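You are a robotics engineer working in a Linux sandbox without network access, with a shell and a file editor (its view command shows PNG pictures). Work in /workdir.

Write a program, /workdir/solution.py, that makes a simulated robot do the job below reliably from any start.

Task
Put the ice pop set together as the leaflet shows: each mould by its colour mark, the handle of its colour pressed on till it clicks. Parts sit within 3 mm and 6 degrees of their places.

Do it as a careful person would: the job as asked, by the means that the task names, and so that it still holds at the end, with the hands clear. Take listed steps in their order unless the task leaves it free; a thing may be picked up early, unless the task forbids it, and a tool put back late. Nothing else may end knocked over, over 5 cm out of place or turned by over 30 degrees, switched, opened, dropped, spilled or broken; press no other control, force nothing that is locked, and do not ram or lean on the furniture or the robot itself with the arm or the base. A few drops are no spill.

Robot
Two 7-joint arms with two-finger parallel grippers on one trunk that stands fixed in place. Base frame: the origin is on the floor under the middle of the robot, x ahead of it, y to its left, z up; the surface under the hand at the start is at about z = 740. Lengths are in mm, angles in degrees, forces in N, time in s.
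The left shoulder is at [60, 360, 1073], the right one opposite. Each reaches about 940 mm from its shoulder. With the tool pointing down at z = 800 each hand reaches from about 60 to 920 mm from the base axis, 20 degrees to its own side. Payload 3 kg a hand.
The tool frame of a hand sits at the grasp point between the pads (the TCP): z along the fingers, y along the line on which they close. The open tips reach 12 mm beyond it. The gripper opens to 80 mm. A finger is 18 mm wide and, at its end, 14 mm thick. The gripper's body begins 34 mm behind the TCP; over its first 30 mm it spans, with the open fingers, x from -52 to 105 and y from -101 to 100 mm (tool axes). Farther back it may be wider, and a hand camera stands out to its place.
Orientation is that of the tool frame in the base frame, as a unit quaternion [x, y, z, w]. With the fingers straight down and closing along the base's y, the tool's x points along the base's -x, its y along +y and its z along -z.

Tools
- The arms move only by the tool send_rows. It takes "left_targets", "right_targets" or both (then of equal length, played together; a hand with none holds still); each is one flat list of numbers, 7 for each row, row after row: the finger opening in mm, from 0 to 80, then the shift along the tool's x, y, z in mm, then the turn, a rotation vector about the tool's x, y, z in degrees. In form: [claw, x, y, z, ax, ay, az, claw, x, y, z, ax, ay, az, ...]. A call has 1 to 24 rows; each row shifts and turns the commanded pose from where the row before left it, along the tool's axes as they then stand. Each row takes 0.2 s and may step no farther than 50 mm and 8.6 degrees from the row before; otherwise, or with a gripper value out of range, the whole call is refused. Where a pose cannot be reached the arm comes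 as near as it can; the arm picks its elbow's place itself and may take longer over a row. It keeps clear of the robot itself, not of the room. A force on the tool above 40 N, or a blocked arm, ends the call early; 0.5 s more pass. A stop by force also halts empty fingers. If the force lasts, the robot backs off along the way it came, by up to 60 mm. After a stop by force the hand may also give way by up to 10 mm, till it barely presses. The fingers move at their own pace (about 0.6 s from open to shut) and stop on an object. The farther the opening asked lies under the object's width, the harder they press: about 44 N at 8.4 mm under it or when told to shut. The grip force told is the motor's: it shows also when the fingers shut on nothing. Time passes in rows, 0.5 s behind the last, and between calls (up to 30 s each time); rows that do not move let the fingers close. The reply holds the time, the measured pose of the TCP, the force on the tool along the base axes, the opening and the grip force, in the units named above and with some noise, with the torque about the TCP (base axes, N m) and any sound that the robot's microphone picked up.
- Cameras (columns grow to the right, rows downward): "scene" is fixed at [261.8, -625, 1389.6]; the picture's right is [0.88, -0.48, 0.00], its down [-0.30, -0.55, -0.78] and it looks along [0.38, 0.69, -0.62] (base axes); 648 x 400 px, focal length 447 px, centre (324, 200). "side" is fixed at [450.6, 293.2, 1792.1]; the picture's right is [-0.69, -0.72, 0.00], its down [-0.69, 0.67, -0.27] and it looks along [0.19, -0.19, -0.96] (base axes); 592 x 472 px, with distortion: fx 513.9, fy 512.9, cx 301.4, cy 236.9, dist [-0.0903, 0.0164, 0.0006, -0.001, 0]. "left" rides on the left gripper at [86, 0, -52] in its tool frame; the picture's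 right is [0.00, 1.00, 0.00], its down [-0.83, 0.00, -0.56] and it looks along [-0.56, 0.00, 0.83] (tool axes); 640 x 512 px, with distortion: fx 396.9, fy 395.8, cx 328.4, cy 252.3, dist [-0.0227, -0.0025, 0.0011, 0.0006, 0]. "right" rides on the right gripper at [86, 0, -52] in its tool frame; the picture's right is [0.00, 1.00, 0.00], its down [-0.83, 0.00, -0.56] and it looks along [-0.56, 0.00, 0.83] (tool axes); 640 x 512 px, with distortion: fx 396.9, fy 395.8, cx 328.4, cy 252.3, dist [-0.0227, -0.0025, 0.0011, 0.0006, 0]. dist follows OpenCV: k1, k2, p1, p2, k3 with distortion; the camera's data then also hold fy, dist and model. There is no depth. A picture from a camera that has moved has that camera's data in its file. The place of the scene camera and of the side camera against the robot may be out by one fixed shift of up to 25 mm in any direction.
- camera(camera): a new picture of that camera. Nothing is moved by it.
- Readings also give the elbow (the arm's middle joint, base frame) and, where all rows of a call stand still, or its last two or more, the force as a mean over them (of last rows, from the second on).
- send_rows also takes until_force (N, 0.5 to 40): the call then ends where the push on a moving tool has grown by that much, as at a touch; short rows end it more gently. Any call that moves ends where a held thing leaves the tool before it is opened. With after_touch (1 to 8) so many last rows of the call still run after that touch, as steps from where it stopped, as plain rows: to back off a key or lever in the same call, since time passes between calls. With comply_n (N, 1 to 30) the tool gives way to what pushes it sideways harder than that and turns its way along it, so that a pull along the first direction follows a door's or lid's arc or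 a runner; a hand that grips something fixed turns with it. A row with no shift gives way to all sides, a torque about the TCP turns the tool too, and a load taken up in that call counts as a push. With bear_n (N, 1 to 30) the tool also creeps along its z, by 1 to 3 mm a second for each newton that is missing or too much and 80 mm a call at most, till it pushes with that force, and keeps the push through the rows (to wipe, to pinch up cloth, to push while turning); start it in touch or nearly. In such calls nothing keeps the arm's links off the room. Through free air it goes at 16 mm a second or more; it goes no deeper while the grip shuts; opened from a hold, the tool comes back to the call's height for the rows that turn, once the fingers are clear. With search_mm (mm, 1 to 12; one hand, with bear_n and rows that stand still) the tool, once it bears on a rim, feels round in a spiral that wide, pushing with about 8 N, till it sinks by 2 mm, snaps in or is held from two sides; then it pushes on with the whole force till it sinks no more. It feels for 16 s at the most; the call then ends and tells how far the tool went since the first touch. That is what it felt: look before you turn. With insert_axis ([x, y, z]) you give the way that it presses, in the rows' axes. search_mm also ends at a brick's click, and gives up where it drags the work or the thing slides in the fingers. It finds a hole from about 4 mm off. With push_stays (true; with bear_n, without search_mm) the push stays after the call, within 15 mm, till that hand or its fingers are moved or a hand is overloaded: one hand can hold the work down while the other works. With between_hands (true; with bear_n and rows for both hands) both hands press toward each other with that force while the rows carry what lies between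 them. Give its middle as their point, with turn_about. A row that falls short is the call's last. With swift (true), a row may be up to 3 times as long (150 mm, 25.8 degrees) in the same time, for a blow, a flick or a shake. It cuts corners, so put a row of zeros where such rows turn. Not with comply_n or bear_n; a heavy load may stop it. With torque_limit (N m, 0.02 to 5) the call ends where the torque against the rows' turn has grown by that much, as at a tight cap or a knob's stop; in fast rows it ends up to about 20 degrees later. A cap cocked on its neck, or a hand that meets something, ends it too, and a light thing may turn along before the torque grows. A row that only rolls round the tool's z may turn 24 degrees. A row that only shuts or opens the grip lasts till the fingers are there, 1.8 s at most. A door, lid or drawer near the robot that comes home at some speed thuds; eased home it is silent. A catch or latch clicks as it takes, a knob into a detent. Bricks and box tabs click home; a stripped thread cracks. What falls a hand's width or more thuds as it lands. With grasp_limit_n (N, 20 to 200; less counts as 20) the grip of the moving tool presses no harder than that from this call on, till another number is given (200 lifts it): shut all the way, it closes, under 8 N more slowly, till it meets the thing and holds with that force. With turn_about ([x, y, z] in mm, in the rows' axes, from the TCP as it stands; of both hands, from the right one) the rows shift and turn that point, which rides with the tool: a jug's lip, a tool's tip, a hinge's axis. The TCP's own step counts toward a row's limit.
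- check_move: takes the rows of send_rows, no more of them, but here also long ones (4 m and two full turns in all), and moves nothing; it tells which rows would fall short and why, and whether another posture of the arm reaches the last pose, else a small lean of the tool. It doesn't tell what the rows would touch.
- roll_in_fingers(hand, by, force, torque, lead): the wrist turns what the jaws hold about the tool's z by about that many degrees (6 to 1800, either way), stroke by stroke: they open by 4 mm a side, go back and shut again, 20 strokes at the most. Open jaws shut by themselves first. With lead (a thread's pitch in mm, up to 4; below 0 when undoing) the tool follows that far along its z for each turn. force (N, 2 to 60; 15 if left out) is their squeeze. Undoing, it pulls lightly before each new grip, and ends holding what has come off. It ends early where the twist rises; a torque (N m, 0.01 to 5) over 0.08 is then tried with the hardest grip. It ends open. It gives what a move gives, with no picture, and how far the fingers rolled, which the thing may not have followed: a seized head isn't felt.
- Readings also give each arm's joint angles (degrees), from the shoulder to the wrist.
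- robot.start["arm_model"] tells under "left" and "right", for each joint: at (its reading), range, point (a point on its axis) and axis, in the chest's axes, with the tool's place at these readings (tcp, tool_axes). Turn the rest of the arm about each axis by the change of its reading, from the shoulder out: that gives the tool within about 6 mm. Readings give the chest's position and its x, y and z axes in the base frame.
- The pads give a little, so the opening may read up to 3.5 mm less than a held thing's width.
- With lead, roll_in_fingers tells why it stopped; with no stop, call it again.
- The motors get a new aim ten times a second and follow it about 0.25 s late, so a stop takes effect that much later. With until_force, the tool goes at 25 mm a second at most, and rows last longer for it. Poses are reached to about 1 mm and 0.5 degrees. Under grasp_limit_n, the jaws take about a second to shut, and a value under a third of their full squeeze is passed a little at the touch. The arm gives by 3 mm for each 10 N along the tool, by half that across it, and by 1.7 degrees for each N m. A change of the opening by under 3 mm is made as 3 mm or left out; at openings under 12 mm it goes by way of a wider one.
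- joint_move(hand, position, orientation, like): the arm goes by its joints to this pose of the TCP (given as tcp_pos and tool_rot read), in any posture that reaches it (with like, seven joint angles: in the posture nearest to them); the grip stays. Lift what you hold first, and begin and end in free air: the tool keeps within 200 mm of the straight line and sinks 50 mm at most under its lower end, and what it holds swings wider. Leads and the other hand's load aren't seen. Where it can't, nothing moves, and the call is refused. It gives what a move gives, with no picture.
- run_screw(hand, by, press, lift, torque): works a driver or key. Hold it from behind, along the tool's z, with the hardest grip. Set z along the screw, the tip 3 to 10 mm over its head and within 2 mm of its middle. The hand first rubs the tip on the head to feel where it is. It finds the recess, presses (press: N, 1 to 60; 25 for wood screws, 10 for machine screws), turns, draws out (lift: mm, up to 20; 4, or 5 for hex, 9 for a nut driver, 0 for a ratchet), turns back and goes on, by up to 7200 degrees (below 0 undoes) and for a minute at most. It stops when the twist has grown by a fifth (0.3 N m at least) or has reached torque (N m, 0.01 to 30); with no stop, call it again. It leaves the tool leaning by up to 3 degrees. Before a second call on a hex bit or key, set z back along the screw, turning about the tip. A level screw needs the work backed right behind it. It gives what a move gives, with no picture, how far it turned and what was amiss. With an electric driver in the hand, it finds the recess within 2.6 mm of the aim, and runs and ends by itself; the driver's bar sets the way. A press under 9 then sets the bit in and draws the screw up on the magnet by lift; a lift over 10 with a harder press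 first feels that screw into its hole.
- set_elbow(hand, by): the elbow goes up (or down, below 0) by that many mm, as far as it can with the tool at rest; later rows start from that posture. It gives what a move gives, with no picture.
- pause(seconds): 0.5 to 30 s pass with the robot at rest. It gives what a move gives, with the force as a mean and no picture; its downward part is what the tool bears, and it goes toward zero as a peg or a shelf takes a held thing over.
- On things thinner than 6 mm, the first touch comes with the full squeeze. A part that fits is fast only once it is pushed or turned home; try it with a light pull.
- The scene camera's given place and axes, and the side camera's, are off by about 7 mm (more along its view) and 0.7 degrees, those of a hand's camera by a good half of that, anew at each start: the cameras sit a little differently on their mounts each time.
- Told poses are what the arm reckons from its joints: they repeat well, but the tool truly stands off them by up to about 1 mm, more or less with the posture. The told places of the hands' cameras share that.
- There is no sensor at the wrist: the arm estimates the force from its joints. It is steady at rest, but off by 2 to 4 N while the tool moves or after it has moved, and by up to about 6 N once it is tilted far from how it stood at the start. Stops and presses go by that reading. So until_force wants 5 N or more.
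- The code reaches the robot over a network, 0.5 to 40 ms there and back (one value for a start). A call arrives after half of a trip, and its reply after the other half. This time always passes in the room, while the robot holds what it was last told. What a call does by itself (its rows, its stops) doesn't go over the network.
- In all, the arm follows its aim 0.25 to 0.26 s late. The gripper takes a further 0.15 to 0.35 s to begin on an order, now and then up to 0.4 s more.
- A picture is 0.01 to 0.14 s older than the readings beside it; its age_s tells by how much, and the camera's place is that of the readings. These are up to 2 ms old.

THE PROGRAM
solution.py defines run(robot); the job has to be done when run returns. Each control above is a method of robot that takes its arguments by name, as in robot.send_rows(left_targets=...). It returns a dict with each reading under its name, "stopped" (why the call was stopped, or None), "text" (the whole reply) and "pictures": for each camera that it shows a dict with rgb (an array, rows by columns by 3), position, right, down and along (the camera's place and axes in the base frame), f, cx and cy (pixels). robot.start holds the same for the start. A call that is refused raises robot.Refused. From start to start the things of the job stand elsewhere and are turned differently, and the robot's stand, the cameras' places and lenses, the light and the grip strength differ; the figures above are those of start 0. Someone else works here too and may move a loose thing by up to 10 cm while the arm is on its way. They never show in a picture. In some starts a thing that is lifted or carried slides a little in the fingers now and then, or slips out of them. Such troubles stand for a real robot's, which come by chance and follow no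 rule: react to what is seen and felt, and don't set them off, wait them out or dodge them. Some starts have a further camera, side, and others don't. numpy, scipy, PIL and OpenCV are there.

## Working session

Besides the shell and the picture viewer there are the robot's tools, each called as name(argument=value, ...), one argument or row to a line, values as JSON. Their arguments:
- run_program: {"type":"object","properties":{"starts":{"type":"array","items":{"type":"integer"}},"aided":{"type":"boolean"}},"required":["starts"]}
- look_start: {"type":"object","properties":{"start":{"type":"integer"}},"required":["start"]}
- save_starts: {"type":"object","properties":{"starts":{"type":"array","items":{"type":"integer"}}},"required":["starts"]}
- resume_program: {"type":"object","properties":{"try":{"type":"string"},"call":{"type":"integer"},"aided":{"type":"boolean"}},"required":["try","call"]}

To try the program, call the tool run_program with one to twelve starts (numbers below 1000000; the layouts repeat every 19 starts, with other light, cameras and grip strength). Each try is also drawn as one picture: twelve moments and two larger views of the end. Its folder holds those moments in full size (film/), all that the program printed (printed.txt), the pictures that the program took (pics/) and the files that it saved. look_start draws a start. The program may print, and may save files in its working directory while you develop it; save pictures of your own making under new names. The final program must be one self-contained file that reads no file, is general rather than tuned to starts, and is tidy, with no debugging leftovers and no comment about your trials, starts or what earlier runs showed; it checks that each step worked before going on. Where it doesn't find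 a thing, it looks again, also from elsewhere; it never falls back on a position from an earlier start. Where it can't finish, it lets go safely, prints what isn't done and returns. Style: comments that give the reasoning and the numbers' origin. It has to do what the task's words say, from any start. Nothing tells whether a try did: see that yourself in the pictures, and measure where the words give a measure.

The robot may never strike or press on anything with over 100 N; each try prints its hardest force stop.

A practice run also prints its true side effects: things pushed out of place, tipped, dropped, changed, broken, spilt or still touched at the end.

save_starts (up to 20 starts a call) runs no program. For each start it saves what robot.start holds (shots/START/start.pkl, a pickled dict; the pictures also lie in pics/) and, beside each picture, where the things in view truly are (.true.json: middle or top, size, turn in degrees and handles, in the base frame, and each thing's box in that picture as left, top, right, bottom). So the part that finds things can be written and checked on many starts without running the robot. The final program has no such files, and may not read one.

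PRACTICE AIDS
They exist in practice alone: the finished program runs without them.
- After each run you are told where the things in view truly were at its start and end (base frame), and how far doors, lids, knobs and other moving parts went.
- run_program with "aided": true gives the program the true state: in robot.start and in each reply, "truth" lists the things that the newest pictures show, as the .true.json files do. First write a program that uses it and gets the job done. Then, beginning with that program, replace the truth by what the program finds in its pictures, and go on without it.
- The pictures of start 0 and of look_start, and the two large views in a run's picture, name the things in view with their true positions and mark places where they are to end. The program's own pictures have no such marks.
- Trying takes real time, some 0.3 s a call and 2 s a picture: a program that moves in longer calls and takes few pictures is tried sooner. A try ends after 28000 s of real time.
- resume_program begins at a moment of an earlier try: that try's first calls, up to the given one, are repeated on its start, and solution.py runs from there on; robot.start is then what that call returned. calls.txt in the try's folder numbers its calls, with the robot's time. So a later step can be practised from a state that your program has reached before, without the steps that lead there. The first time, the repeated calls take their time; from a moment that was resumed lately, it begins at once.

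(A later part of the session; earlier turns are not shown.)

```bash
cd /workdir && cat src/a_geometry.py src/b_shapes.py
```

```text
"""Put the ice pop set together: six moulds into the stand, then a handle clicked onto each.

The program keeps a model of the table. Parts are found by fitting their outlines to the colour
patches in the hand cameras' pictures; grasps, hand-overs and paths are checked against the model
before the arms move; and each step is checked by sight, by the jaws' opening or by sound.

Lengths are in mm, angles in degrees, forces in N. A pose is a 4 x 4 matrix. A box is the 4 x 4
matrix that maps the cube [-1, 1]^3 onto it, so `pose @ box` moves it.
"""
import itertools

import cv2
import numpy as np
from scipy import ndimage
from scipy.optimize import least_squares, linear_sum_assignment
from scipy.spatial.transform import Rotation

inv = np.linalg.inv
norm = np.linalg.norm


# ---------------------------------------------------------------------------------------------
# Geometry
# ---------------------------------------------------------------------------------------------

def twist(six):
    """Pose(s) from a shift and a rotation vector."""
    six = np.asarray(six, float)
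    out = np.tile(np.eye(4), six.shape[:-1] + (1, 1))
    turned = Rotation.from_rotvec(six[..., 3:].reshape(-1, 3), degrees=True).as_matrix()
    out[..., :3, :3] = turned.reshape(six.shape[:-1] + (3, 3))
    out[..., :3, 3] = six[..., :3]
    return out


def untwist(pose):
    """Shift and rotation vector of pose(s)."""
    vector = Rotation.from_matrix(pose[..., :3, :3].reshape(-1, 3, 3)).as_rotvec(degrees=True)
    return np.concatenate([pose[..., :3, 3], vector.reshape(pose.shape[:-2] + (3,))], -1)


def shift(x=0., y=0., z=0.):
    return twist([x, y, z, 0, 0, 0])


def turn(x=0., y=0., z=0.):
    return twist([0, 0, 0, x, y, z])


def frame(axes, origin):
    """Pose from three axes that are at right angles but for rounding."""
    out = shift(*origin)
    out[:3, :3] = Rotation.from_matrix(np.transpose(axes)).as_matrix()
    return out


def flat(x, y, yaw):
    """Pose of something that stands on the table."""
    return twist([x, y, TABLE, 0, 0, yaw])


def moved(pose, points):
    return points @ np.swapaxes(pose[..., :3, :3], -1, -2) + pose[..., None, :3, 3]


def unit(vector):
    return vector / np.maximum(norm(vector, axis=-1, keepdims=True), 1e-9)


def apart(a, b):
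    """Distance and angle between two poses."""
    six = untwist(inv(a) @ b)
    return norm(six[..., :3], axis=-1), norm(six[..., 3:], axis=-1)


def box(x0, x1, y0, y1, z0, z1):
    out = np.diag([abs(x1 - x0) / 2, abs(y1 - y0) / 2, abs(z1 - z0) / 2, 1])
    out[:3, 3] = (x0 + x1) / 2, (y0 + y1) / 2, (z0 + z1) / 2
    return out


def slab(width, depth, z0, z1):
    return box(-width / 2, width / 2, -depth / 2, depth / 2, z0, z1)


def clearance(groups, others, far=25.):
    """Least gap between each group of boxes (groups x boxes x 4 x 4) and the other boxes.

    Below zero it is the depth of the overlap; gaps over `far` count as `far`. The gap of two boxes
    is the widest one along their 15 separating axes, which never overstates the true distance.
    """
    out = np.full(len(groups), float(far))
    if not len(others) or not len(groups):
        return out
    half = norm(others[:, :3, :3], axis=1)
    axes = others[:, :3, :3] / half[:, None]
    offsets = np.einsum('bij,bi->bj', axes, others[:, :3, 3])
    for first in range(0, len(groups), 400):
        chunk = groups[first:first + 400]
        local = np.tensordot(chunk[..., :3, 3], axes, ([2], [1])) - offsets
        rough = norm(np.maximum(np.abs(local) - half, 0), axis=-1)
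        group, own, other = np.nonzero(rough - norm(chunk[..., :3, :3], axis=(2, 3))[..., None] < far)
        a, b = chunk[group, own], others[other]
        a_axes, b_axes = unit(np.swapaxes(a[:, :3, :3], 1, 2)), np.swapaxes(axes[other], 1, 2)
        crossed = np.cross(a_axes[:, :, None], b_axes[:, None]).reshape(-1, 9, 3)
        crossed = np.where(norm(crossed, axis=-1, keepdims=True) > 1e-4, unit(crossed), a_axes[:, :1])
        tests = np.concatenate([a_axes, b_axes, crossed], 1)
        gaps = (np.abs(tests @ (a[:, :3, 3:] - b[:, :3, 3:]))[..., 0]
                - np.abs(tests @ a[:, :3, :3]).sum(-1) - np.abs(tests @ b[:, :3, :3]).sum(-1))
        np.minimum.at(out, first + group, gaps.max(1))
    return out


def first_hit(origin, rays, boxes):
    """Where each ray from `origin` first meets a box, in multiples of the ray (inf: nowhere)."""
    out = np.full(len(rays), np.inf)
    for back in inv(boxes) if len(boxes) else []:
        start = back[:3, :3] @ origin + back[:3, 3]
        steps = back[:3, :3] @ rays.T + 1e-12
        low, high = (-1 - start[:, None]) / steps, (1 - start[:, None]) / steps
        enter, leave = np.minimum(low, high).max(0), np.maximum(low, high).min(0)
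        out = np.where((enter < leave) & (enter > 0), np.minimum(out, enter), out)
    return out


# ---------------------------------------------------------------------------------------------
# The set and the gripper. All sizes were measured in close pictures of the hand cameras.
# ---------------------------------------------------------------------------------------------

TABLE = 740.
# The leaflet's steps 2 and 3 put the moulds in in this order, and 4 and 5 the handles.
COLOURS = ('yellow', 'orange', 'red', 'purple', 'blue', 'green')
# Lowest and highest hue and least saturation, with the grey table taken as white. Blue needs
# more saturation than the rest because the drainer's grey is bluish.
HUES = {'red': (-16, 13, .27), 'orange': (13, 37, .25), 'yellow': (37, 66, .27), 'green': (92, 145, .22),
        'teal': (168, 198, .35), 'blue': (201, 230, .42), 'purple': (255, 315, .2)}

STAND_HEIGHT = 70.
HOLES = np.array([[x, y, STAND_HEIGHT] for y in (29, -29) for x in (-72, 0, 72)])
MARKS = np.array([[x, y, STAND_HEIGHT] for y in (52, -52) for x in (-72, 0, 72)])
MARK_SIZE = (28, 8)
# Stand and drainer are alike: a foot plate, two end walls and a top plate.
STAND = np.array([slab(236, 132, 0, 4), box(-112, -108, -58, 58, 0, 70), box(108, 112, -58, 58, 0, 70),
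                  slab(224, 116, 55, 70)])
DRAINER = np.array([slab(240, 150, 0, 4), box(-115, -111, -65, 65, 0, 66), box(111, 115, -65, 65, 0, 66),
                    slab(230, 130, 54, 66)])
SLOTS = np.array([[x, y, 66.] for y in (35, -35) for x in (-80, 0, 80)])
TRAY = np.array([slab(256, 256, 0, 14)])
TABLE_TOP = np.array([box(0, 1500, -1200, 1200, TABLE - 200, TABLE)])


def rounded(width, depth, radius, z):
    """Corners of a level rectangle with rounded corners."""
    angles = np.radians([quarter + step for quarter in (0, 90, 180, 270) for step in (0, 30, 60, 90)])
    centres = np.repeat([[1, 1], [-1, 1], [-1, -1], [1, -1]], 4, 0) * (np.array([width, depth]) / 2 - radius)
    return np.c_[centres + radius * np.c_[np.cos(angles), np.sin(angles)], np.full(16, z)]


def blade(thickness, *profile):
    """Corners of a flat piece from its widths at several heights."""
    return np.array([[x * width / 2, y * thickness / 2, z] for width, z in profile for x in (1, -1) for y in (1, -1)])


class Shape:
    """A kind of part. Its origin is its middle, z points up once it is in place, x is its wide side.

    pieces: convex pieces for the outline; boxes: the same, roughly; seat: height of its middle over
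    the stand's top when it is in place. Half a turn about z leaves both kinds as they are.
    """

    def __init__(self, name, pieces, boxes, seat):
        self.name, self.pieces, self.boxes, self.seat = name, pieces, np.array(boxes), seat
        # Points spread through the body, about 5 mm apart, for the coarse search.
        spread = []
        for body in self.boxes:
            counts = np.maximum(2, np.round(np.diag(body)[:3] / 3.)).astype(int)
            grid = np.array(list(itertools.product(*(np.linspace(-.9, .9, n) for n in counts))))
            spread.append(moved(body, grid[np.abs(grid).max(1) > .89]))
        spread = np.vstack(spread)
        chosen, distance = [0], np.inf
        while len(chosen) < 160:
            distance = np.minimum(distance, norm(spread - spread[chosen[-1]], axis=1))
            chosen.append(distance.argmax())
        self.points = spread[chosen]


# A tapered cup with a straight collar, and the flange that rests on the stand.
MOULD = Shape('mould',
              [np.vstack([rounded(36, 18, 2.7, -45), rounded(46, 26, 4.6, 4.5), rounded(46, 26, 4.6, 45)]),
               np.vstack([rounded(52, 32.4, 5, 17), rounded(52, 32.4, 5, 20)])],
              [slab(40, 21, -45, -22), slab(44, 25, -22, 0), slab(46, 26, 0, 45), slab(52, 32, 17, 20)], seat=-17.)
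# Stick, plug, cap and the tab to hold it by.
HANDLE = Shape('handle',
               [blade(3, (6, -53), (12, -47), (12, 4)),
                np.vstack([rounded(36.4, 17, 3, 3), rounded(41, 21.4, 5, 5.3), rounded(41, 21.4, 5, 10.2)]),
                np.vstack([rounded(54, 33.8, 5.3, 10), rounded(54, 33.8, 5.3, 13)]),
                blade(8, (18, 13), (24, 44.5), (19, 50), (9, 52.7))],
               [slab(12, 3, -53, 3), slab(41, 21, 3, 10), slab(53, 33, 10, 13), slab(23, 8, 13, 52)], seat=19.)

# The gripper in its tool frame: palm, wrist flange, the box on its back, the camera and its rod.
GRIPPER = np.array([box(-21, 21, -101, 101, -62, -34), box(-30, 30, -103, 103, -100, -62),
                    box(-53, -29, -17, 17, -87, -49), shift(93, 0, -68) @ turn(y=-34) @ slab(28, 27, -14, 14),
                    shift(56, 0, -87) @ turn(y=-22) @ slab(60, 12, -6, 6), box(-45, 45, -45, 45, -190, -100),
                    box(-32, 32, -104, 104, -160, -100)])
# One finger with its pad's face at y = 0: the tip, then the shank that slopes outwards.
FINGER = np.array([box(-9, 9, 0, 15, -8, 12), box(-10, 10, 3, 21, -16, -8), box(-10.5, 10.5, 6, 26, -35, -16)])
HAND_CAMERA = frame([[0, 1, 0], [-.827, 0, -.562], [-.562, 0, .827]], [86, 0, -52])


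def fingers(opening):
    one = shift(y=opening / 2) @ FINGER
    return np.concatenate([one, turn(z=180) @ one])


def gripper(opening):
    return np.concatenate([fingers(opening), GRIPPER])
```

```bash
cd /workdir && cat src/c_vision.py
```

```text
# ---------------------------------------------------------------------------------------------
# Seeing
# ---------------------------------------------------------------------------------------------

class Camera:
    """What is learnt about a hand camera: its colour cast and how it sits on its mount."""

    def __init__(self):
        self.gains = None
        self.error = np.zeros(6)


class View:
    """One picture, freed of distortion and colour cast. `robot` holds the boxes of arms and loads."""

    def __init__(self, picture, camera, robot):
        self.camera, self.robot = camera, robot
        self.told = frame([picture['right'], picture['down'], picture['along']], picture['position'])
        self.focal = np.array([picture['f'], picture.get('fy', picture['f'])])
        self.centre = np.array([picture['cx'], picture['cy']])
        lens = np.array([[self.focal[0], 0, self.centre[0]], [0, self.focal[1], self.centre[1]], [0, 0, 1]])
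        rgb = cv2.undistort(np.ascontiguousarray(picture['rgb']), lens, np.array(picture.get('dist', np.zeros(5)), float))
        self.size = np.array(rgb.shape[1::-1])
        if camera.gains is None:
            # A camera's first picture looks down, so most of its pale pixels are grey table.
            high, low = rgb.max(2), rgb.min(2)
            grey = np.median(rgb[(low > .7 * high) & (high > 50) & (high < 230)], 0)
            camera.gains = grey.mean() / grey
        self.rgb = np.clip(rgb * camera.gains, 0, 255).astype(np.uint8)
        hue, saturation, value = cv2.split(cv2.cvtColor(
            cv2.GaussianBlur(self.rgb.astype(np.float32) / 255, (0, 0), .8), cv2.COLOR_RGB2HSV))
        hue = (hue + 30) % 360 - 30
        # The least chroma, 4 % of full scale, is above the grain in dark shadows.
        self.masks = {name: (hue > low) & (hue <= high) & (saturation > least) & (saturation * value > .04)
                      for name, (low, high, least) in HUES.items()}
        self.masks['any'] = np.any([self.masks[colour] for colour in COLOURS], 0)
        self.masks['pale'] = (saturation < .2) & (value > .45)

    @property
    def pose(self):
        return self.told @ twist(self.camera.error)

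    def pixels(self, local):
        return local[..., :2] / np.maximum(local[..., 2:], 5) * self.focal + self.centre

    def project(self, points):
        return self.pixels(moved(inv(self.pose), points))

    def rays(self, pixels):
        return np.c_[(pixels - self.centre) / self.focal, np.ones(len(pixels))] @ self.pose[:3, :3].T

    def inside(self, pixels, border=4):
        return ((pixels > border) & (pixels < self.size - 1 - border)).all(-1)

    def sees(self, points, blockers):
        """Which points are in the picture and not behind one of the boxes."""
        seen = self.inside(self.project(points))
        origin = self.pose[:3, 3]
        seen[seen] = first_hit(origin, points[seen] - origin, blockers) > .995
        return seen

    def at(self, image, pixels):
        column, row = np.moveaxis(np.clip(np.round(pixels), 0, self.size - 1).astype(int), -1, 0)
        return image[row, column]

    def silhouette(self, pieces, pose, grow=0):
        image = np.zeros(self.size[::-1], np.uint8)
        for piece in pieces:
            corners = np.clip(self.project(moved(pose, piece)), -2000, 3000)
            cv2.fillConvexPoly(image, cv2.convexHull(np.round(corners * 8).astype(np.int32)), 1, shift=3)
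        return cv2.dilate(image, np.ones((2 * grow + 1,) * 2, np.uint8)) > 0


class Sight:
    """A view prepared for one thing: the pixels of its colour, what may hide it, and the pixels
    that tell nothing because something else of the same colour is there. `slack` is how far the
    view's place may be out (the arms are true to about 1 mm)."""

    def __init__(self, view, colour, blockers, twins=(), slack=1.):
        self.view, self.blockers, self.slack = view, blockers, slack
        self.twins = np.zeros(view.size[::-1], bool)
        for pieces, pose in twins:
            self.twins |= view.silhouette(pieces, pose, grow=3)
        self.mask = view.masks[colour] & ~self.twins
        self.unsure = self.twins | (view.masks['any'] & ~view.masks[colour])
        self.soft = cv2.GaussianBlur(view.masks[colour].astype(np.float32), (0, 0), .8)

    def outline(self, pieces, pose):
        """Points of the visible outline, 3 px apart: in the thing's frame, in the picture, and normals."""
        to_camera = inv(self.view.pose) @ pose
        hulls, found = [], []
        for piece in pieces:
            local = moved(to_camera, piece)
            if local[:, 2].min() < 20:
                continue
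            corners = self.view.pixels(local)
            start = cv2.convexHull(corners.astype(np.float32), returnPoints=False)[:, 0]
            end = np.roll(start, -1)
            sides = corners[end] - corners[start]
            lengths, normals = norm(sides, axis=1), unit(sides[:, ::-1] * [1, -1])
            hulls.append((normals, (normals * corners[start]).sum(1)))
            ends = np.cumsum(lengths)
            way = np.arange(1.5, ends[-1], max(3, ends[-1] / 250))
            side = np.searchsorted(ends, way)
            share = (1 - (ends[side] - way) / lengths[side])[:, None]
            points = piece[start[side]] * (1 - share) + piece[end[side]] * share
            found.append(np.c_[points, self.view.pixels(moved(to_camera, points)), normals[side]])
        kept = [np.zeros((0, 7))]
        for own, rows in enumerate(found):
            for normals, offsets in hulls[:own] + hulls[own + 1:]:
                for out in (0, 3):
                    rows = rows[((rows[:, 3:5] + out * rows[:, 5:]) @ normals.T - offsets).max(1) > .3]
            kept.append(rows)
        rows = np.vstack(kept)
        rows = rows[self.view.sees(moved(pose, rows[:, :3]), self.blockers)
                    & ~self.view.at(self.twins, rows[:, 3:5] + 2 * rows[:, 5:])]
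        return rows[:, :3], rows[:, 3:5], rows[:, 5:]

    def edges(self, pieces, pose, reach):
        """Outline points, where the picture has their edge, its normals, and how many were sought."""
        points, pixels, normals = self.outline(pieces, pose)

        def across(image, steps):
            spots = pixels[:, None] + steps[..., None] * normals[:, None]
            return ndimage.map_coordinates(image, [spots[..., 1], spots[..., 0]], float, order=1, mode='nearest')

        # The nearest place where the colour ends ...
        steps = np.arange(-reach - .5, reach + .6, .5)
        mask = across(self.soft, steps[None])
        fall = mask[:, :-2] - mask[:, 2:]
        best = np.argmax(np.minimum(fall, .4) - np.abs(steps[1:-1]) * .003 + fall * .1, 1)
        rough = steps[1:-1][best]
        # ... and, finer than a pixel, where the inner and the outer colour are mixed half and half.
        colours = np.stack([across(self.view.rgb[..., k], rough[:, None] + np.arange(-3, 3.1, .5))
                            for k in range(3)], -1)
        outer = colours[:, -2:].mean(1, keepdims=True)
        contrast = colours[:, :2].mean(1, keepdims=True) - outer
        share = np.clip(((colours - outer) * contrast).sum(-1) / np.maximum((contrast ** 2).sum(-1), 1), 0, 1)
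        fine = np.where(norm(contrast[:, 0], axis=1) > 25, np.clip(share.sum(1) * .5 - 3.25, -1.5, 1.5), 0)
        good = fall[np.arange(len(best)), best] > .28
        return points[good], (pixels + (rough + fine)[:, None] * normals)[good], normals[good], len(points)

    def overlap(self, shape, pose):
        """Areas in mm^2: where the part shows as expected, where it is missing, and what sticks out."""
        view = self.view
        origin = view.pose[:3, 3]
        depth = (inv(view.pose) @ pose)[2, 3]
        if depth < 40:
            return np.zeros(3)
        drawn = view.silhouette(shape.pieces, pose)
        core = ndimage.binary_erosion(drawn) & ~self.mask & ~self.unsure
        missing = np.argwhere(core[::2, ::2])[:, ::-1] * 2
        rays = view.rays(missing)
        hidden = first_hit(origin, rays, self.blockers) < np.minimum(first_hit(origin, rays, pose @ shape.boxes), depth + 55)
        shown = drawn & self.mask
        _, patches = cv2.connectedComponents(self.mask.astype(np.uint8))
        beyond = ~view.silhouette(shape.pieces, pose, grow=2) & np.isin(patches, np.unique(patches[shown]))
        return np.array([shown.sum(), 4 * (~hidden & view.inside(missing)).sum(), beyond.sum()]) * (depth / view.focal[0]) ** 2


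def refine(pieces, pose, sights, reach=8., spread=(20, 20, 20, 20, 20, 20), pivot=None, rounds=8):
    """Fit a pose so that the outline lies on the pictures' edges.

    `spread` says how far the pose may be out, along and about the axes of `pivot`. Returns the pose
    and the share of the visible outline that has its edge within 1.5 px or half a millimetre.
    """
    pivot = pose if pivot is None else pivot
    fixed, six = inv(pivot) @ pose, np.zeros(6)
    stiffness = np.diag(1 / np.square(spread))
    for count in range(rounds):
        pose = pivot @ twist(six) @ fixed
        within = max(3., reach * .62 ** count)
        normal, pull, close, sought = stiffness.copy(), -stiffness @ six, 0, 0
        for sight in sights:
            points, targets, normals, tried = sight.edges(pieces, pose, within)
            view = sight.view
            to_camera = inv(view.pose) @ pivot
            levers = moved(twist(six) @ fixed, points)
            local = moved(to_camera, levers)
            misses = ((targets - view.pixels(local)) * normals).sum(1)
            scaled = normals * view.focal / local[:, 2:]
            rates = np.c_[scaled, -(scaled * local[:, :2]).sum(1) / local[:, 2]] @ to_camera[:3, :3]
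            rates = np.c_[rates, np.cross(levers - six[:3], rates) * np.pi / 180]
            # Each view may be shifted as a whole by its slack; that shift is solved for and left out.
            offset = np.zeros(3)
            for _ in range(2):
                left = misses - rates[:, :3] @ offset
                weights = .3 / (1 + (left / max(.7, within / 3)) ** 2)
                block, push = rates.T @ (rates * weights[:, None]), rates.T @ (weights * misses)
                give = inv(block[:3, :3] + np.eye(3) / sight.slack ** 2)
                offset = give @ push[:3]
            normal += block - block[:, :3] @ give @ block[:3]
            pull += push - block[:, :3] @ offset
            close += (np.abs(misses - rates[:, :3] @ offset) < np.maximum(1.5, .5 * view.focal[0] / local[:, 2])).sum()
            sought += tried
        six = six + np.linalg.solve(normal, pull)
    return pivot @ twist(six) @ fixed, close / max(sought, 30)


def agreement(shape, pose, sights):
    """How well a pose explains the colour patches (0 to 1), and how much of the part shows, in mm^2."""
    shown, missing, beyond = np.sum([sight.overlap(shape, pose) for sight in sights], 0)
    return shown / (shown + missing + beyond + 1), shown


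def likely_spots(sights, region):
    """Middles of the places in the region where several views agree on the colour, largest first."""
    axes = [np.arange(low, high, 6.) for low, high in region]
    grid = np.stack(np.meshgrid(*axes, indexing='ij'), -1).reshape(-1, 3)
    shows = []
    for sight in sights:
        pixels = sight.view.project(grid)
        wide = cv2.dilate(sight.mask.astype(np.uint8), np.ones((7, 7), np.uint8)) > 0
        shows.append(sight.view.inside(pixels) & sight.view.at(wide, pixels))
    chosen = np.flatnonzero(np.sum(shows, 0) >= 2)
    votes = np.zeros(len(chosen))
    for sight, shown in zip(sights, shows):
        seen = sight.view.sees(grid[chosen], sight.blockers) & ~sight.view.at(sight.unsure, sight.view.project(grid[chosen]))
        votes += np.where(shown[chosen], 1., -2.) * seen
    solid = np.zeros(len(grid))
    solid[chosen] = np.where(votes >= 2, votes, 0)
    solid = solid.reshape([len(axis) for axis in axes])
    labels, count = ndimage.label(solid, np.ones((3, 3, 3)))
    names = np.arange(1, count + 1)
    names = names[np.argsort(-ndimage.sum(solid, labels, names))]
    return [np.array(region)[:, 0] + 6 * np.array(ndimage.center_of_mass(solid, labels, name))
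            for name in names[:3] if (labels == name).sum() >= 12]


def coarse_poses(shape, spot, sights):
    """The best few poses near a spot, from many orientations pulled onto the colour patches."""
    poses = shift(*spot) @ np.array(
        [turn(z=yaw) @ turn(x=tilt) @ turn(z=roll) for tilt, yaws, rolls in
         ((0, 1, 8), (45, 8, 4), (85, 16, 4), (108, 16, 4), (145, 6, 3), (180, 1, 4))
         for yaw in np.arange(yaws) * 360 / yaws for roll in np.arange(rolls) * 180 / rolls])
    prepared = []
    for sight in sights:
        view = sight.view
        origin, middle = view.pose[:3, 3], view.project(spot[None])[0]
        scale = norm(spot - origin) / view.focal[0]
        _, patches, stats, centres = cv2.connectedComponentsWithStats(sight.mask.astype(np.uint8))
        near = np.flatnonzero((norm(centres - middle, axis=1) * scale < 55) & (stats[:, 4] * scale ** 2 > 40))
        pixels = np.argwhere(np.isin(patches, near[near > 0]))[:, ::-1]
        if len(pixels) < 40:
            continue
        # For each pixel the nearest one of the colour, and (coarser) the depth of what may hide the part.
        nearest = np.stack(ndimage.distance_transform_edt(~sight.mask, return_distances=False, return_indices=True)[::-1], -1)
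        coarse = np.stack(np.meshgrid(*(np.arange(0, size + 3, 4) for size in view.size)), -1)
        front = first_hit(origin, view.rays(coarse.reshape(-1, 2)), sight.blockers).reshape(coarse.shape[:2])
        prepared.append((len(pixels), sight, pixels[np.linspace(0, len(pixels) - 1, 60).astype(int)], nearest, front))
    prepared = sorted(prepared, key=lambda entry: -entry[0])[:4]
    if not prepared:
        return []
    for keep in (300, 300, 300, 100, 100, 100, 40, 40, 40, 40, 40, 16):
        normal, pull, cost = np.tile(np.diag([.3] * 3 + [.1] * 3), (len(poses), 1, 1)), np.zeros((len(poses), 6)), 0
        for _, sight, pixels, nearest, front in prepared:
            view = sight.view
            to_camera = inv(view.pose) @ poses
            local = moved(to_camera, shape.points)
            drawn = view.pixels(local)
            cell = np.clip(drawn / 4 + .5, 0, np.array(front.shape[::-1]) - 1).astype(int)
            seen = view.inside(drawn) & ~view.at(sight.unsure, drawn) & (front[cell[..., 1], cell[..., 0]] > local[..., 2] - 4)
            # Points of the part are pulled into the patch, and pixels of the patch pull their nearest point.
            closest = ((drawn ** 2).sum(-1)[:, None] - 2 * pixels @ np.swapaxes(drawn, 1, 2)).argmin(2)
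            which = np.c_[np.tile(np.arange(len(shape.points)), (len(poses), 1)), closest]
            local = np.take_along_axis(local, which[..., None], 1)
            goals = np.concatenate([view.at(nearest, drawn), np.broadcast_to(pixels, closest.shape + (2,))], 1)
            gaps = (goals - view.pixels(local)) / view.focal * local[..., 2:]
            misses = np.maximum(0, norm(gaps, axis=-1) - np.r_[np.full(len(shape.points), .7), np.full(len(pixels), 2.5)])
            counts = np.c_[seen, np.full(closest.shape, 2.5)]
            cost = cost + (counts * np.log1p((misses / 2) ** 2)).sum(1)
            weights = counts * np.where(misses > 0, 1, .02) / (1 + (misses / 10) ** 2)
            ways = unit(gaps)
            rates = np.concatenate([ways, -(ways * local[..., :2]).sum(-1, keepdims=True) / local[..., 2:]], -1) @ to_camera[:, :3, :3]
            rates = np.concatenate([rates, np.cross(shape.points[which], rates) * np.pi / 180], -1)
            normal += np.swapaxes(rates, 1, 2) @ (rates * weights[..., None])
            pull += (rates * (weights * misses)[..., None]).sum(1)
        cost = cost + 20 * np.maximum(0, TABLE - 3 - moved(poses, shape.points)[..., 2].min(1))
        poses = (poses @ twist(np.linalg.solve(normal, pull[..., None])[..., 0] * 1.3))[np.argsort(cost)[:keep]]
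    distinct = []
    for pose in poses:
        if all(change(pose, other) > 10 for other in distinct):
            distinct.append(pose)
    return distinct[:4]


def change(pose, other):
    """Roughly how far any point of a part moves between two poses, half turns about z aside."""
    distance, angle = apart(pose, np.array([other, other @ turn(z=180)]))
    return (distance + angle * .7).min()


def search(shape, sights, region):
    """The part's pose in the region and how well it fits (0 to 1), or (None, 0)."""
    best, best_score = None, 0.
    for spot in likely_spots(sights, region):
        near = [sight for sight in sights if sight.view.inside(sight.view.project(spot[None]), -40)[0]]
        for pose in coarse_poses(shape, spot, near):
            pose, on_edges = refine(shape.pieces, pose, near)
            explained, area = agreement(shape, pose, near)
            score = explained * (.5 + .5 * on_edges) * min(1, area / 1000)
            if score > best_score:
                best, best_score = pose, score
            if best_score > .9:
                return best, best_score
    return best, best_score


PLAN_GRID = np.stack(np.meshgrid(np.arange(350, 1000, 2.5), np.arange(-650, 650, 2.5), indexing='ij'), -1)


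def plan_map(views, name, height):
    """The table seen from above at a height: how many views show a pixel of that mask at each place."""
    points = np.dstack([PLAN_GRID, np.full(PLAN_GRID.shape[:2], TABLE + height)]).reshape(-1, 3)
    total = np.zeros(len(points), np.float32)
    for view in views:
        pixels = view.project(points)
        total += view.inside(pixels) & view.at(view.masks[name], pixels)
    return total.reshape(PLAN_GRID.shape[:2])


def match_plan(layers):
    """Place on the table at which the rectangles of all layers collect most of their maps.

    layers: (map, [(x, y, width, depth, weight), ...]). The pattern must be the same after half a turn.
    """
    cells = np.stack(np.meshgrid(*[np.arange(-60, 61) * 2.5] * 2, indexing='ij'), -1)
    best = (-np.inf,)
    for yaw in np.arange(0, 180, 2.):
        local = cells @ turn(z=yaw)[:2, :2]
        total = 0
        for image, rectangles in layers:
            kernel = sum(weight * np.clip((np.array([width, depth]) / 2 - np.abs(local - [x, y])).min(-1) / 2.5 + .5, 0, 1)
                         for x, y, width, depth, weight in rectangles)
            total = total + cv2.filter2D(image, -1, kernel.astype(np.float32), borderType=cv2.BORDER_CONSTANT)
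        best = max(best, (total.max(), *PLAN_GRID.reshape(-1, 2)[total.argmax()], yaw))
    return flat(*best[1:])


MARK_PIECES = [mark + [[x * MARK_SIZE[0] / 2, y * MARK_SIZE[1] / 2, 0] for x in (1, -1) for y in (1, -1)] for mark in MARKS]
FOOT_PIECES = [np.vstack([rounded(240, 150, 2, 0), rounded(240, 150, 2, 3.5)])]
# Stand and drainer lie flat on the table: only their place and turn are unknown.
ON_TABLE = (20, 20, .3, .1, .1, 10)


def spot_stand(views):
    """Rough pose of the stand: six coloured marks, each with a white rim."""
    colour = [(x, y, width, depth, weight) for x, y, _ in MARKS for width, depth, weight in ((30, 10, 1.5), (56, 14, -.5))]
    white = [(x, y, 30, 10, .5) for x in (-36, 36, -101, 101) for y in (52, -52)] + [(0, 0, 220, 14, .25)]
    return match_plan([(plan_map(views, 'any', STAND_HEIGHT), colour), (plan_map(views, 'pale', STAND_HEIGHT), white)])


def spot_drainer(views, stand):
    """Rough pose of the drainer: its teal foot plate, which cannot show where its dark top is."""
    foot, top = plan_map(views, 'teal', 3), plan_map(views, 'teal', 66)
    local = moved(inv(stand), np.dstack([PLAN_GRID, np.zeros(foot.shape)]))
    foot[(np.abs(local[..., :2]) < [128, 76]).all(-1)] = 0
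    return match_plan([(foot, [(0, 0, 240, 150, 1.5), (0, 0, 256, 166, -.5)]), (top, [(0, 0, 230, 130, -1)])])


def read_marks(stand, sights):
    """The hole that belongs to each colour, or None unless each mark shows a colour of its own."""
    counts = np.zeros((len(COLOURS), len(MARKS)))
    for sight in sights:
        for number, mark in enumerate(MARKS):
            points = moved(stand, mark + [[x, y, .5] for x in range(-10, 11, 4) for y in (-1.5, 1.5)])
            pixels = sight.view.project(points[sight.view.sees(points, sight.blockers)])
            counts[:, number] += [sight.view.at(sight.view.masks[colour], pixels).sum() for colour in COLOURS]
    colours, holes = linear_sum_assignment(counts, maximize=True)
    if (counts[colours, holes] > np.maximum(5, .3 * counts[:, holes].sum(0))).sum() < 5:
        return None
    return {COLOURS[colour]: HOLES[hole] for colour, hole in zip(colours, holes)}


def calibrate(camera, stand, sights):
    """Find how the camera sits on its mount from its views of the stand's marks; returns the stand."""
    for reach in (12, 6, 3, 3):
        found = [(sight.view, *sight.edges(MARK_PIECES, stand, reach)[:3]) for sight in sights]

        def misses(six_six):
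            error, place = twist(six_six[:6]), stand @ twist([*six_six[6:8], 0, 0, 0, six_six[8]])
            off = [((view.pixels(moved(inv(view.told @ error) @ place, points)) - targets) * normals).sum(1)
                   for view, points, targets, normals in found]
            # The mount is out by about 4 mm and 0.4 degrees. As the arm's own error is the same for
            # all points of a view, the many points must not outweigh that.
            return np.concatenate([np.concatenate(off) * .15, six_six[:6] / [4, 4, 6, .4, .4, .4] * .5])

        answer = least_squares(misses, np.r_[camera.error, 0, 0, 0], loss='soft_l1', f_scale=.3).x
        camera.error = answer[:6]
        stand = stand @ twist([*answer[6:8], 0, 0, 0, answer[8]])
    return stand
```

```bash
cd /workdir && cat src/d_arm.py src/e_hand.py
```

```text
# ---------------------------------------------------------------------------------------------
# Arms
# ---------------------------------------------------------------------------------------------

class Kinematics:
    """One arm's joints, from the robot's own arm model."""

    # An easy posture with the elbow up and the tool down, and how much straying from it counts.
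    EASY = np.array([10., 15, 0, 110, 0, 55, -10])
    STRAY = np.array([.7, .5, 1.1, .5, .8, .7, .35]) / 90

    def __init__(self, start, side):
        model = start['arm_model'][side]
        chest = frame(start['chest axes'], start['chest position'])
        self.at = np.array(model['at'])
        self.low, self.high = np.transpose(model['range'])
        self.points = moved(chest, np.array(model['point']))
        self.axes = unit(np.array(model['axis']) @ chest[:3, :3].T)
        self.tool = chest @ frame(model['tool_axes'], model['tcp'])
        self.crosses = np.cross(np.eye(3), self.axes[:, None])
        # Boxes round the upper arm, the forearm, the housing at its end and the wrist, each with
        # the number of the joint that carries it.
        shoulder, elbow, wrist = self.points[[1, 3, 5]]
        upper = frame([np.cross(self.axes[3], self.axes[2]), self.axes[3], self.axes[2]], shoulder)
        upper_length = (inv(upper) @ np.r_[elbow, 1])[2]
        along = self.axes[4] * np.sign(self.axes[4] @ (wrist - elbow))
        fore = frame([np.cross(self.axes[5], along), self.axes[5], along], wrist)
        out = unit(np.cross(self.axes[5], self.tool[:3, 2]))
        out *= np.sign(out @ (self.points[6] - wrist))
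        last = frame([out, np.cross(self.tool[:3, 2], out), self.tool[:3, 2]], wrist)
        self.bodies = np.array([upper @ box(-70, 70, -70, 70, 0, upper_length), shift(*elbow) @ slab(150, 150, -75, 75),
                                fore @ box(-60, 60, -60, 60, -384, -150), fore @ box(-55, 55, -120, 120, -200, 55),
                                last @ box(-50, 135, -55, 55, -80, 55)])
        self.carriers = [2, 2, 4, 4, 5]

    def links(self, joints):
        """How each link has moved from the model's posture (postures x 7 x 4 x 4)."""
        angle = np.radians(joints - self.at)[..., None, None]
        turned = np.eye(3) + np.sin(angle) * self.crosses + (1 - np.cos(angle)) * (self.crosses @ self.crosses)
        out = np.zeros(joints.shape + (4, 4))
        out[..., :3, :3], out[..., 3, 3] = turned, 1
        out[..., :3, 3] = self.points - (turned @ self.points[..., None])[..., 0]
        for joint in range(1, 7):
            out[:, joint] = out[:, joint - 1] @ out[:, joint]
        return out

    def tools(self, joints):
        return self.links(joints)[:, 6] @ self.tool

    def boxes(self, joints, load):
        """Boxes of the arm in each posture, followed by those of `load` (given in the tool frame)."""
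        links = self.links(joints)
        return np.concatenate([links[:, self.carriers] @ self.bodies, links[:, 6:] @ self.tool @ load], 1)

    def strain(self, joints):
        """How awkward each posture is: far from the easy one, near a stop or nearly stretched out."""
        room = np.minimum(joints - self.low, self.high - joints)
        return ((((joints - self.EASY) * self.STRAY) ** 2).sum(-1) + (np.maximum(0, 1 - room / 25) ** 2).sum(-1) * 2
                + np.maximum(0, 1 - (joints[..., 3] - 35) / 25) ** 2)

    def solve(self, targets, seeds, ease=.25, rounds=36):
        """Postures for the targets by damped least squares, and whether each got there."""
        # 8 degrees are kept from every stop, and the elbow stays 12 short of straight (at 27).
        low, high = self.low + 8, self.high - 8
        low[3] = 39
        joints = np.clip(seeds, low, high)
        for count in range(rounds + 1):
            links = self.links(joints)
            tools = links[:, 6] @ self.tool
            # A degree of turn counts like 3.5 mm of shift: the tool is about 200 mm from the wrist.
            error = np.c_[targets[:, :3, 3] - tools[:, :3, 3], untwist(targets @ inv(tools))[:, 3:] * 3.5]
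            if count == rounds:
                return joints, norm(error, axis=1) < 1.5
            axes = (links[..., :3, :3] @ self.axes[..., None])[..., 0]
            points = (links[..., :3, :3] @ self.points[..., None])[..., 0] + links[..., :3, 3]
            rates = np.concatenate([np.cross(axes, tools[:, None, :3, 3] - points) * np.pi / 180, axes * 3.5], -1)
            # The spare joint eases the posture, except in the last rounds.
            wish = ((self.EASY - joints) * (self.STRAY * 90) ** 2 + 2 * np.maximum(0, low + 17 - joints)
                    - 2 * np.maximum(0, joints - high + 17)) * (ease if count < rounds - 6 else 0)
            for _ in range(2):
                rest = error - (wish[:, None] @ rates)[:, 0]
                gain = np.linalg.solve(np.swapaxes(rates, 1, 2) @ rates + .1 * np.eye(6), rest[..., None])
                step = wish + (rates @ gain)[..., 0]
                stuck = ((joints <= low) & (step < 0)) | ((joints >= high) & (step > 0))
                if not stuck.any():
                    break
                rates, wish = rates * ~stuck[..., None], wish * ~stuck
            step /= np.maximum(1, np.abs(step).max(1, keepdims=True) / 25)
            joints = np.clip(joints + step, low, high)

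    def postures(self, targets, near):
        """Several postures for each target (targets x 6 x 7) and their strain (inf: not reached)."""
        seeds = np.array([near] + [self.EASY + [0, 0, 0, 0, bend, 0, roll] for bend, roll in
                                   ((0, 70), (0, -130), (90, -110), (-90, 60), (130, 20))])
        joints, reached = self.solve(np.repeat(targets, len(seeds), 0), np.tile(seeds, (len(targets), 1)))
        strain = np.where(reached, self.strain(joints), np.inf)
        return joints.reshape(-1, len(seeds), 7), strain.reshape(-1, len(seeds))


class Trouble(Exception):
    """A step did not work as planned; the job looks again and tries anew."""


class Dropped(Trouble):
    """A part has left the fingers."""


class Hand:
    """One arm with its gripper: readings, moves, and what it holds."""

    def __init__(self, robot, readings, world, side):
        self.robot, self.readings, self.world, self.side = robot, readings, world, side
        self.arm = Kinematics(robot.start, side)
        self.other = None
        self.aim = self.pose          # the commanded pose, from which the next rows start
        self.order = 80.              # the opening last asked for
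        self.part = None
        self.grasp = None             # pose of the tool in the frame of the held part

    pose = property(lambda self: frame(Rotation.from_quat(self.read('tool_rot')).as_matrix().T, self.read('tcp_pos')))
    joints = property(lambda self: self.read('joint angles'))
    opening = property(lambda self: float(self.read('gripper_width')))
    force = property(lambda self: self.read('contact_force'))

    def read(self, name):
        return np.array(self.readings[f'{self.side}_{name}'], float)

    def call(self, control, **arguments):
        reply = getattr(self.robot, control)(**arguments)
        self.readings.update(reply)
        return reply

    def load(self):
        """Boxes of the gripper and of what it holds, in the tool frame."""
        own = gripper(self.opening)
        return np.concatenate([own, inv(self.grasp) @ self.part.shape.boxes]) if self.part else own

    def boxes(self):
        return self.arm.boxes(self.joints[None], self.load())[0]

    def surroundings(self):
        return np.concatenate([self.world.boxes(), self.other.boxes()])

    def check_hold(self):
        """Jaws that have shut to under 1.5 mm hold nothing: the thinnest piece, the stick, is 3 mm."""
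        if self.part and self.opening < 1.5:
            part, self.part = self.part, None
            part.forget(near=self.pose[:3, 3])
            raise Dropped(f'the {part} slipped out of the {self.side} hand')

    def rows(self, target, step):
        """Rows along the straight line from the commanded pose to the target."""
        six = untwist(inv(self.aim) @ target)
        count = int(max(1, np.ceil(norm(six[:3]) / step), np.ceil(norm(six[3:]) / 7)))
        spin = six[3:] / count
        return [[self.order, *(six[:3] / count) @ turn(*spin * k)[:3, :3], *spin] for k in range(count)]

    def send(self, rows, control='send_rows', **options):
        return self.call(control, **{self.side + '_targets': [float(v) for row in rows for v in row]}, **options)

    def still(self, count):
        return [[self.order, 0, 0, 0, 0, 0, 0]] * count

    def line(self, target, step=20., **options):
        """Go straight to the target and come to rest. Returns the reply; it tells of a stop."""
        rows = self.rows(target, step) + self.still(0 if options else 2)
        for first in range(0, len(rows), 24):
            reply = self.send(rows[first:first + 24], **options)
            if reply['stopped']:
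                break
        self.aim = self.pose if reply['stopped'] else target
        if reply['stopped'] and self.part:
            self.send(self.still(3))
        self.check_hold()
        return reply

    def reaches(self, target):
        """Whether the robot itself finds the straight line to the target in reach."""
        return 'fall short' not in self.send(self.rows(target, 100)[:24], 'check_move')['text']

    def jaws(self, opening):
        self.order = float(opening)
        self.send(self.still(1))

    def route_is_clear(self, route, load, around, margin):
        for start, end in zip(route, route[1:]):
            count = int(np.abs(end - start).max() / 1.5) + 2
            if clearance(self.arm.boxes(np.linspace(start, end, count), load), around, margin).min() < margin:
                return False
        return True

    def route(self, goal):
        """Postures that lead to the goal posture without touching anything, or None."""
        start, load, around = self.joints, self.load(), self.surroundings()
        ends = np.array([start, goal])
        # Keep 20 mm clear, or nearly as much as there is room at the two ends.
        margin = min(20., clearance(self.arm.boxes(ends, load), around).min() - 1.5)
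        tools = self.arm.tools(ends)
        away = np.array([-40, 60 if self.side == 'left' else -60, 0])
        asides = []
        for posture, tool in zip(ends, tools):
            targets = np.array([shift(z=50) @ tool, shift(z=120) @ tool, shift(z=220) @ tool, tool @ shift(z=-70),
                                shift(z=100) @ tool @ shift(z=-70), shift(*away + [0, 0, 120]) @ tool,
                                shift(*away * 2 + [0, 0, 200]) @ tool])
            found, reached = self.arm.solve(targets, np.tile(posture, (len(targets), 1)), ease=0)
            asides.append([[]] + [[one] for one in found[reached]
                                  if self.route_is_clear([posture, one], load, around, margin)])
        high = np.array([[-10, -15, 0, 125, 0, 70, 0], [-35, -10, 0, 120, 0, 70, 0]], float)
        high[:, 6] = (start[6] + goal[6]) / 2
        routes = [[start] + first + middle + last + [goal] for middle in [[]] + [[one] for one in high]
                  for first in asides[0] for last in asides[1]]
        routes.sort(key=lambda route: np.abs(np.diff(route, axis=0)).max(1).sum() + 5 * len(route))
        return next((route[1:] for route in routes if self.route_is_clear(route, load, around, margin)), None)

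    def options(self, targets, load=None, around=None):
        """The best free posture for each target and its cost (inf: there is none)."""
        joints, cost = self.arm.postures(targets, self.joints)
        cost = cost + np.abs(joints - self.joints).max(-1) / 200
        reached = np.isfinite(cost)
        boxes = self.arm.boxes(joints[reached], self.load() if load is None else load)
        around = self.surroundings() if around is None else around
        links = len(self.arm.bodies)
        free = (clearance(boxes[:, :links], around) > 8) & (clearance(boxes[:, links:], around, 5) > 0)
        cost[reached] += np.where(free, 0, np.inf)
        best = cost.argmin(1)
        return joints[np.arange(len(best)), best], cost.min(1)

    def travel(self, target, posture=None):
        """Go through free air to the target pose."""
        if posture is None:
            (posture,), (cost,) = self.options(target[None])
            if not np.isfinite(cost):
                raise Trouble(f'the {self.side} arm has no free posture for its next pose')
        route = self.route(posture)
        if route is None:
            raise Trouble(f'the {self.side} arm has no free way')
        # Short legs keep the robot's own path close to the one that was checked.
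        stops = []
        for start, end in zip([self.joints] + route, route):
            stops.extend(np.linspace(start, end, int(np.abs(end - start).max() / 60) + 2)[1:])
        for stop, tool in zip(stops, [*self.arm.tools(np.array(stops))[:-1], target]):
            try:
                reply = self.call('joint_move', hand=self.side, position=tool[:3, 3].tolist(), like=stop.tolist(),
                                  orientation=Rotation.from_matrix(tool[:3, :3]).as_quat().tolist())
            except self.robot.Refused as refusal:
                raise Trouble(f'the {self.side} arm refused a move: {refusal}')
            self.aim = self.pose if reply['stopped'] else tool
            if reply['stopped']:
                self.send(self.still(3))
                self.check_hold()
                raise Trouble(f'the {self.side} arm was stopped: {reply["stopped"]}')
            self.check_hold()
        self.send(self.still(2))
        self.check_hold()
```

```bash
cd /workdir && cat dev/env.py dev/t1.py dev/collect.py dev/mont.py
```

```text
import pickle,time,glob,json,sys
exec(''.join(open(f).read() for f in sorted(glob.glob('src/[a-z]_*.py'))))
np.set_printoptions(suppress=True,precision=1,linewidth=180)
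def load_survey(f):
    d=pickle.load(open(f,'rb'));cams={s:Camera() for s in('left','right')};V=[]
    for v in d['views']:
        p=dict(v['pic']);p['rgb']=cv2.imdecode(p['rgb'],1);s=v['cam'];rd=v['read']
        tool=frame(Rotation.from_quat(rd[s+'_tool_rot']).as_matrix().T,rd[s+'_tcp_pos'])
        w=View(p,cams[s],tool@fingers(rd[s+'_gripper_width']));w.tag=v['tag'];w.side=s;w.tool=tool;V.append(w)
    return V,cams,{k.replace('ice pop ',''):t for k,t in d['truth'].items()},d['start']
def overlay(view,items,s=1):
    im=cv2.resize(view.rgb[...,::-1],None,fx=s,fy=s,interpolation=cv2.INTER_CUBIC)
    for pcs,T in items:
        for p in pcs:
            if moved(inv(view.pose)@T,p)[:,2].min()<20: continue
            uv=(view.project(moved(T,p))+.5)*s-.5
            cv2.polylines(im,[cv2.convexHull((uv.clip(-3000,3000)*8).astype(np.int32))],True,(255,255,255),1,cv2.LINE_AA,3)
    return im
CUBE=np.array(list(itertools.product((-1,1),repeat=3)),float)
def bx(B): return [moved(b,CUBE) for b in B]
def grid(ims,cols):
    ims=list(ims)
    while len(ims)%cols: ims.append(np.zeros_like(ims[0]))
    return np.vstack([np.hstack(ims[k:k+cols]) for k in range(0,len(ims),cols)])
def yawof(T): return np.degrees(np.arctan2(T[1,0],T[0,0]))
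exec(open('dev/env.py').read())
out={}
for f in sorted(glob.glob('runs/00[56]*/survey.pkl')):
    V,cams,tr,st=load_survey(f);t=time.time()
    S=spot_stand([v for v in V if v.tag=='stand'])
    res=[]
    for side in cams:
        sg=[Sight(v,'any',v.robot) for v in V if v.side==side and v.tag in('stand','cal')]
        S1,q=refine(MARK_PIECES,S,sg,10,ON_TABLE)
        S1=calibrate(cams[side],S1,sg);S2,q2=refine(MARK_PIECES,S1,sg,3,ON_TABLE);res.append(S2)
        # finger landmarks
        v=[v for v in V if v.side==side][0];g=cv2.GaussianBlur(v.rgb.max(2),(0,0),.7)
        print(f[9:16],side,'err',(S1[:2,3]-tr['stand']['centre'][:2]),round((yawof(S1)-tr['stand']['yaw']+90)%180-90,1),round(q,2),round(q2,2),'cal',cams[side].error.round(2).tolist())
    holes=read_marks(S2,sg)
    D0=spot_drainer([v for v in V if v.side=='right'],S2)
    D,q=refine(FOOT_PIECES,D0,[Sight(v,'teal',np.concatenate([v.robot,S2@STAND,D0@DRAINER[1:]])) for v in V if v.side=='right'],10,ON_TABLE)
    t_=tr['handle drainer']
    print('     holes',''.join(c[0] for c in sorted(holes,key=lambda c:tuple(holes[c]))),'drainer',D0[:2,3]-t_['centre'][:2],D[:2,3]-t_['centre'][:2],round((yawof(D)-t_['yaw']+90)%180-90,1),round(q,2),round(time.time()-t,1))
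    out[f]=(res[0],D,{s:c.error for s,c in cams.items()},holes)
pickle.dump(out,open('my/fix.pkl','wb'))
import pickle,time
LOG=open('log.txt','w')
def log(*a): print(*a,file=LOG,flush=True)
class W:
    def boxes(s): return s.b
def run(robot):
    np.set_printoptions(suppress=True,precision=1,linewidth=200)
    rd=dict(robot.start);w=W();w.b=np.array([box(480,900,-600,650,500,860),box(850,1100,-250,330,500,1010)])
    H={s:Hand(robot,rd,w,s) for s in('left','right')};H['left'].other=H['right'];H['right'].other=H['left']
    truth={t['name']:t for t in robot.start['truth']};V=[]
    def pic(h,tag):
        o=robot.camera(camera=h.side);truth.update({t['name']:t for t in o['truth']})
        V.append(dict(pic=o['pictures'][h.side],cam=h.side,tag=tag,read={k:v for k,v in rd.items() if k not in('pictures','truth')}))
    def look(h,pt,dists,used,tag,want=None,tilt=25):
        R=np.array([turn(z=y)@turn(y=180)@turn(y=p)@turn(x=r) for y in range(-120,121,20) for p in(-20,0,17,34) for r in(-25,0,25)])
        C=R@HAND_CAMERA;T=[]
        for d in dists:
            t=R.copy();t[:,:3,3]=pt-C[:,:3,3]-(C[:,:3,:3]@unit(np.array([0,-.12,1])))*d;T.append(t)
        T=np.concatenate(T);J,c=h.options(T);C=T@HAND_CAMERA;dirs=unit(pt-C[:,:3,3])
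        off=np.degrees(np.arccos(-dirs[:,2]));c=c*.3+np.maximum(0,off-tilt)/8
        if want is not None: c=c+np.degrees(np.arccos((dirs@unit(np.array(want,float))).clip(-1,1)))/8
        for u in used: c=c+np.maximum(0,100-apart(u,T)[1])/25
        k=c.argmin();t0=rd['clock'];t1=time.time();h.travel(T[k],J[k]);used.append(T[k])
        log(h.side,tag,'dir',dirs[k]*10,'err',untwist(inv(T[k])@h.pose),'dq',h.joints-J[k],'q',J[k],'t',round(rd['clock']-t0,1),round(time.time()-t1,1));pic(h,tag)
    for side,pts in(('left',[[670,390,760]]),('right',[[690,-230,790]])):
        h=H[side];used=[]
        look(h,np.array(pts[0],float),[360],[],'top',want=[.2,0,-1])
        if side=='right':
            d=np.array(truth['handle drainer']['centre']) if 'handle drainer' in truth else np.array([690,-230,775.])
            look(h,d+[-60,0,0],[280],[],'front',want=[.75,0,-.66],tilt=60)
            look(h,d+[0,-100,0],[260],[],'end',want=[.15,.6,-.8],tilt=60)
        look(h,np.array([680,70,810.]),[380],used,'stand',want=[.4,-.2 if side=='left' else .3,-1],tilt=35)
        s=np.array(truth['ice pop stand']['centre'])+[0,0,35]
        for k in range(2): look(h,s,[270,320],used,'cal',tilt=38)
        h.travel(shift(450,400 if side=='left' else -400,1050)@turn(y=180))
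    for v in V: v['pic']['rgb']=cv2.imencode('.png',v['pic']['rgb'])[1]
    pickle.dump(dict(views=V,truth=truth,start={k:v for k,v in robot.start.items() if k!='pictures'}),open('survey.pkl','wb'))
import sys,cv2,numpy as np
out=sys.argv[1];cols=int(sys.argv[2]);sc=float(sys.argv[3]);ims=[]
for f in sys.argv[4:]:
    im=cv2.imread(f);im=cv2.resize(im,(int(640*sc),int(512*sc)),interpolation=cv2.INTER_AREA if sc<1 else cv2.INTER_CUBIC)
    cv2.putText(im,f.split('/')[-1][:-4],(5,18),0,0.55,(0,255,255),1);ims.append(im)
while len(ims)%cols: ims.append(np.zeros_like(ims[0]))
cv2.imwrite(out,np.vstack([np.hstack(ims[k:k+cols]) for k in range(0,len(ims),cols)]))
```

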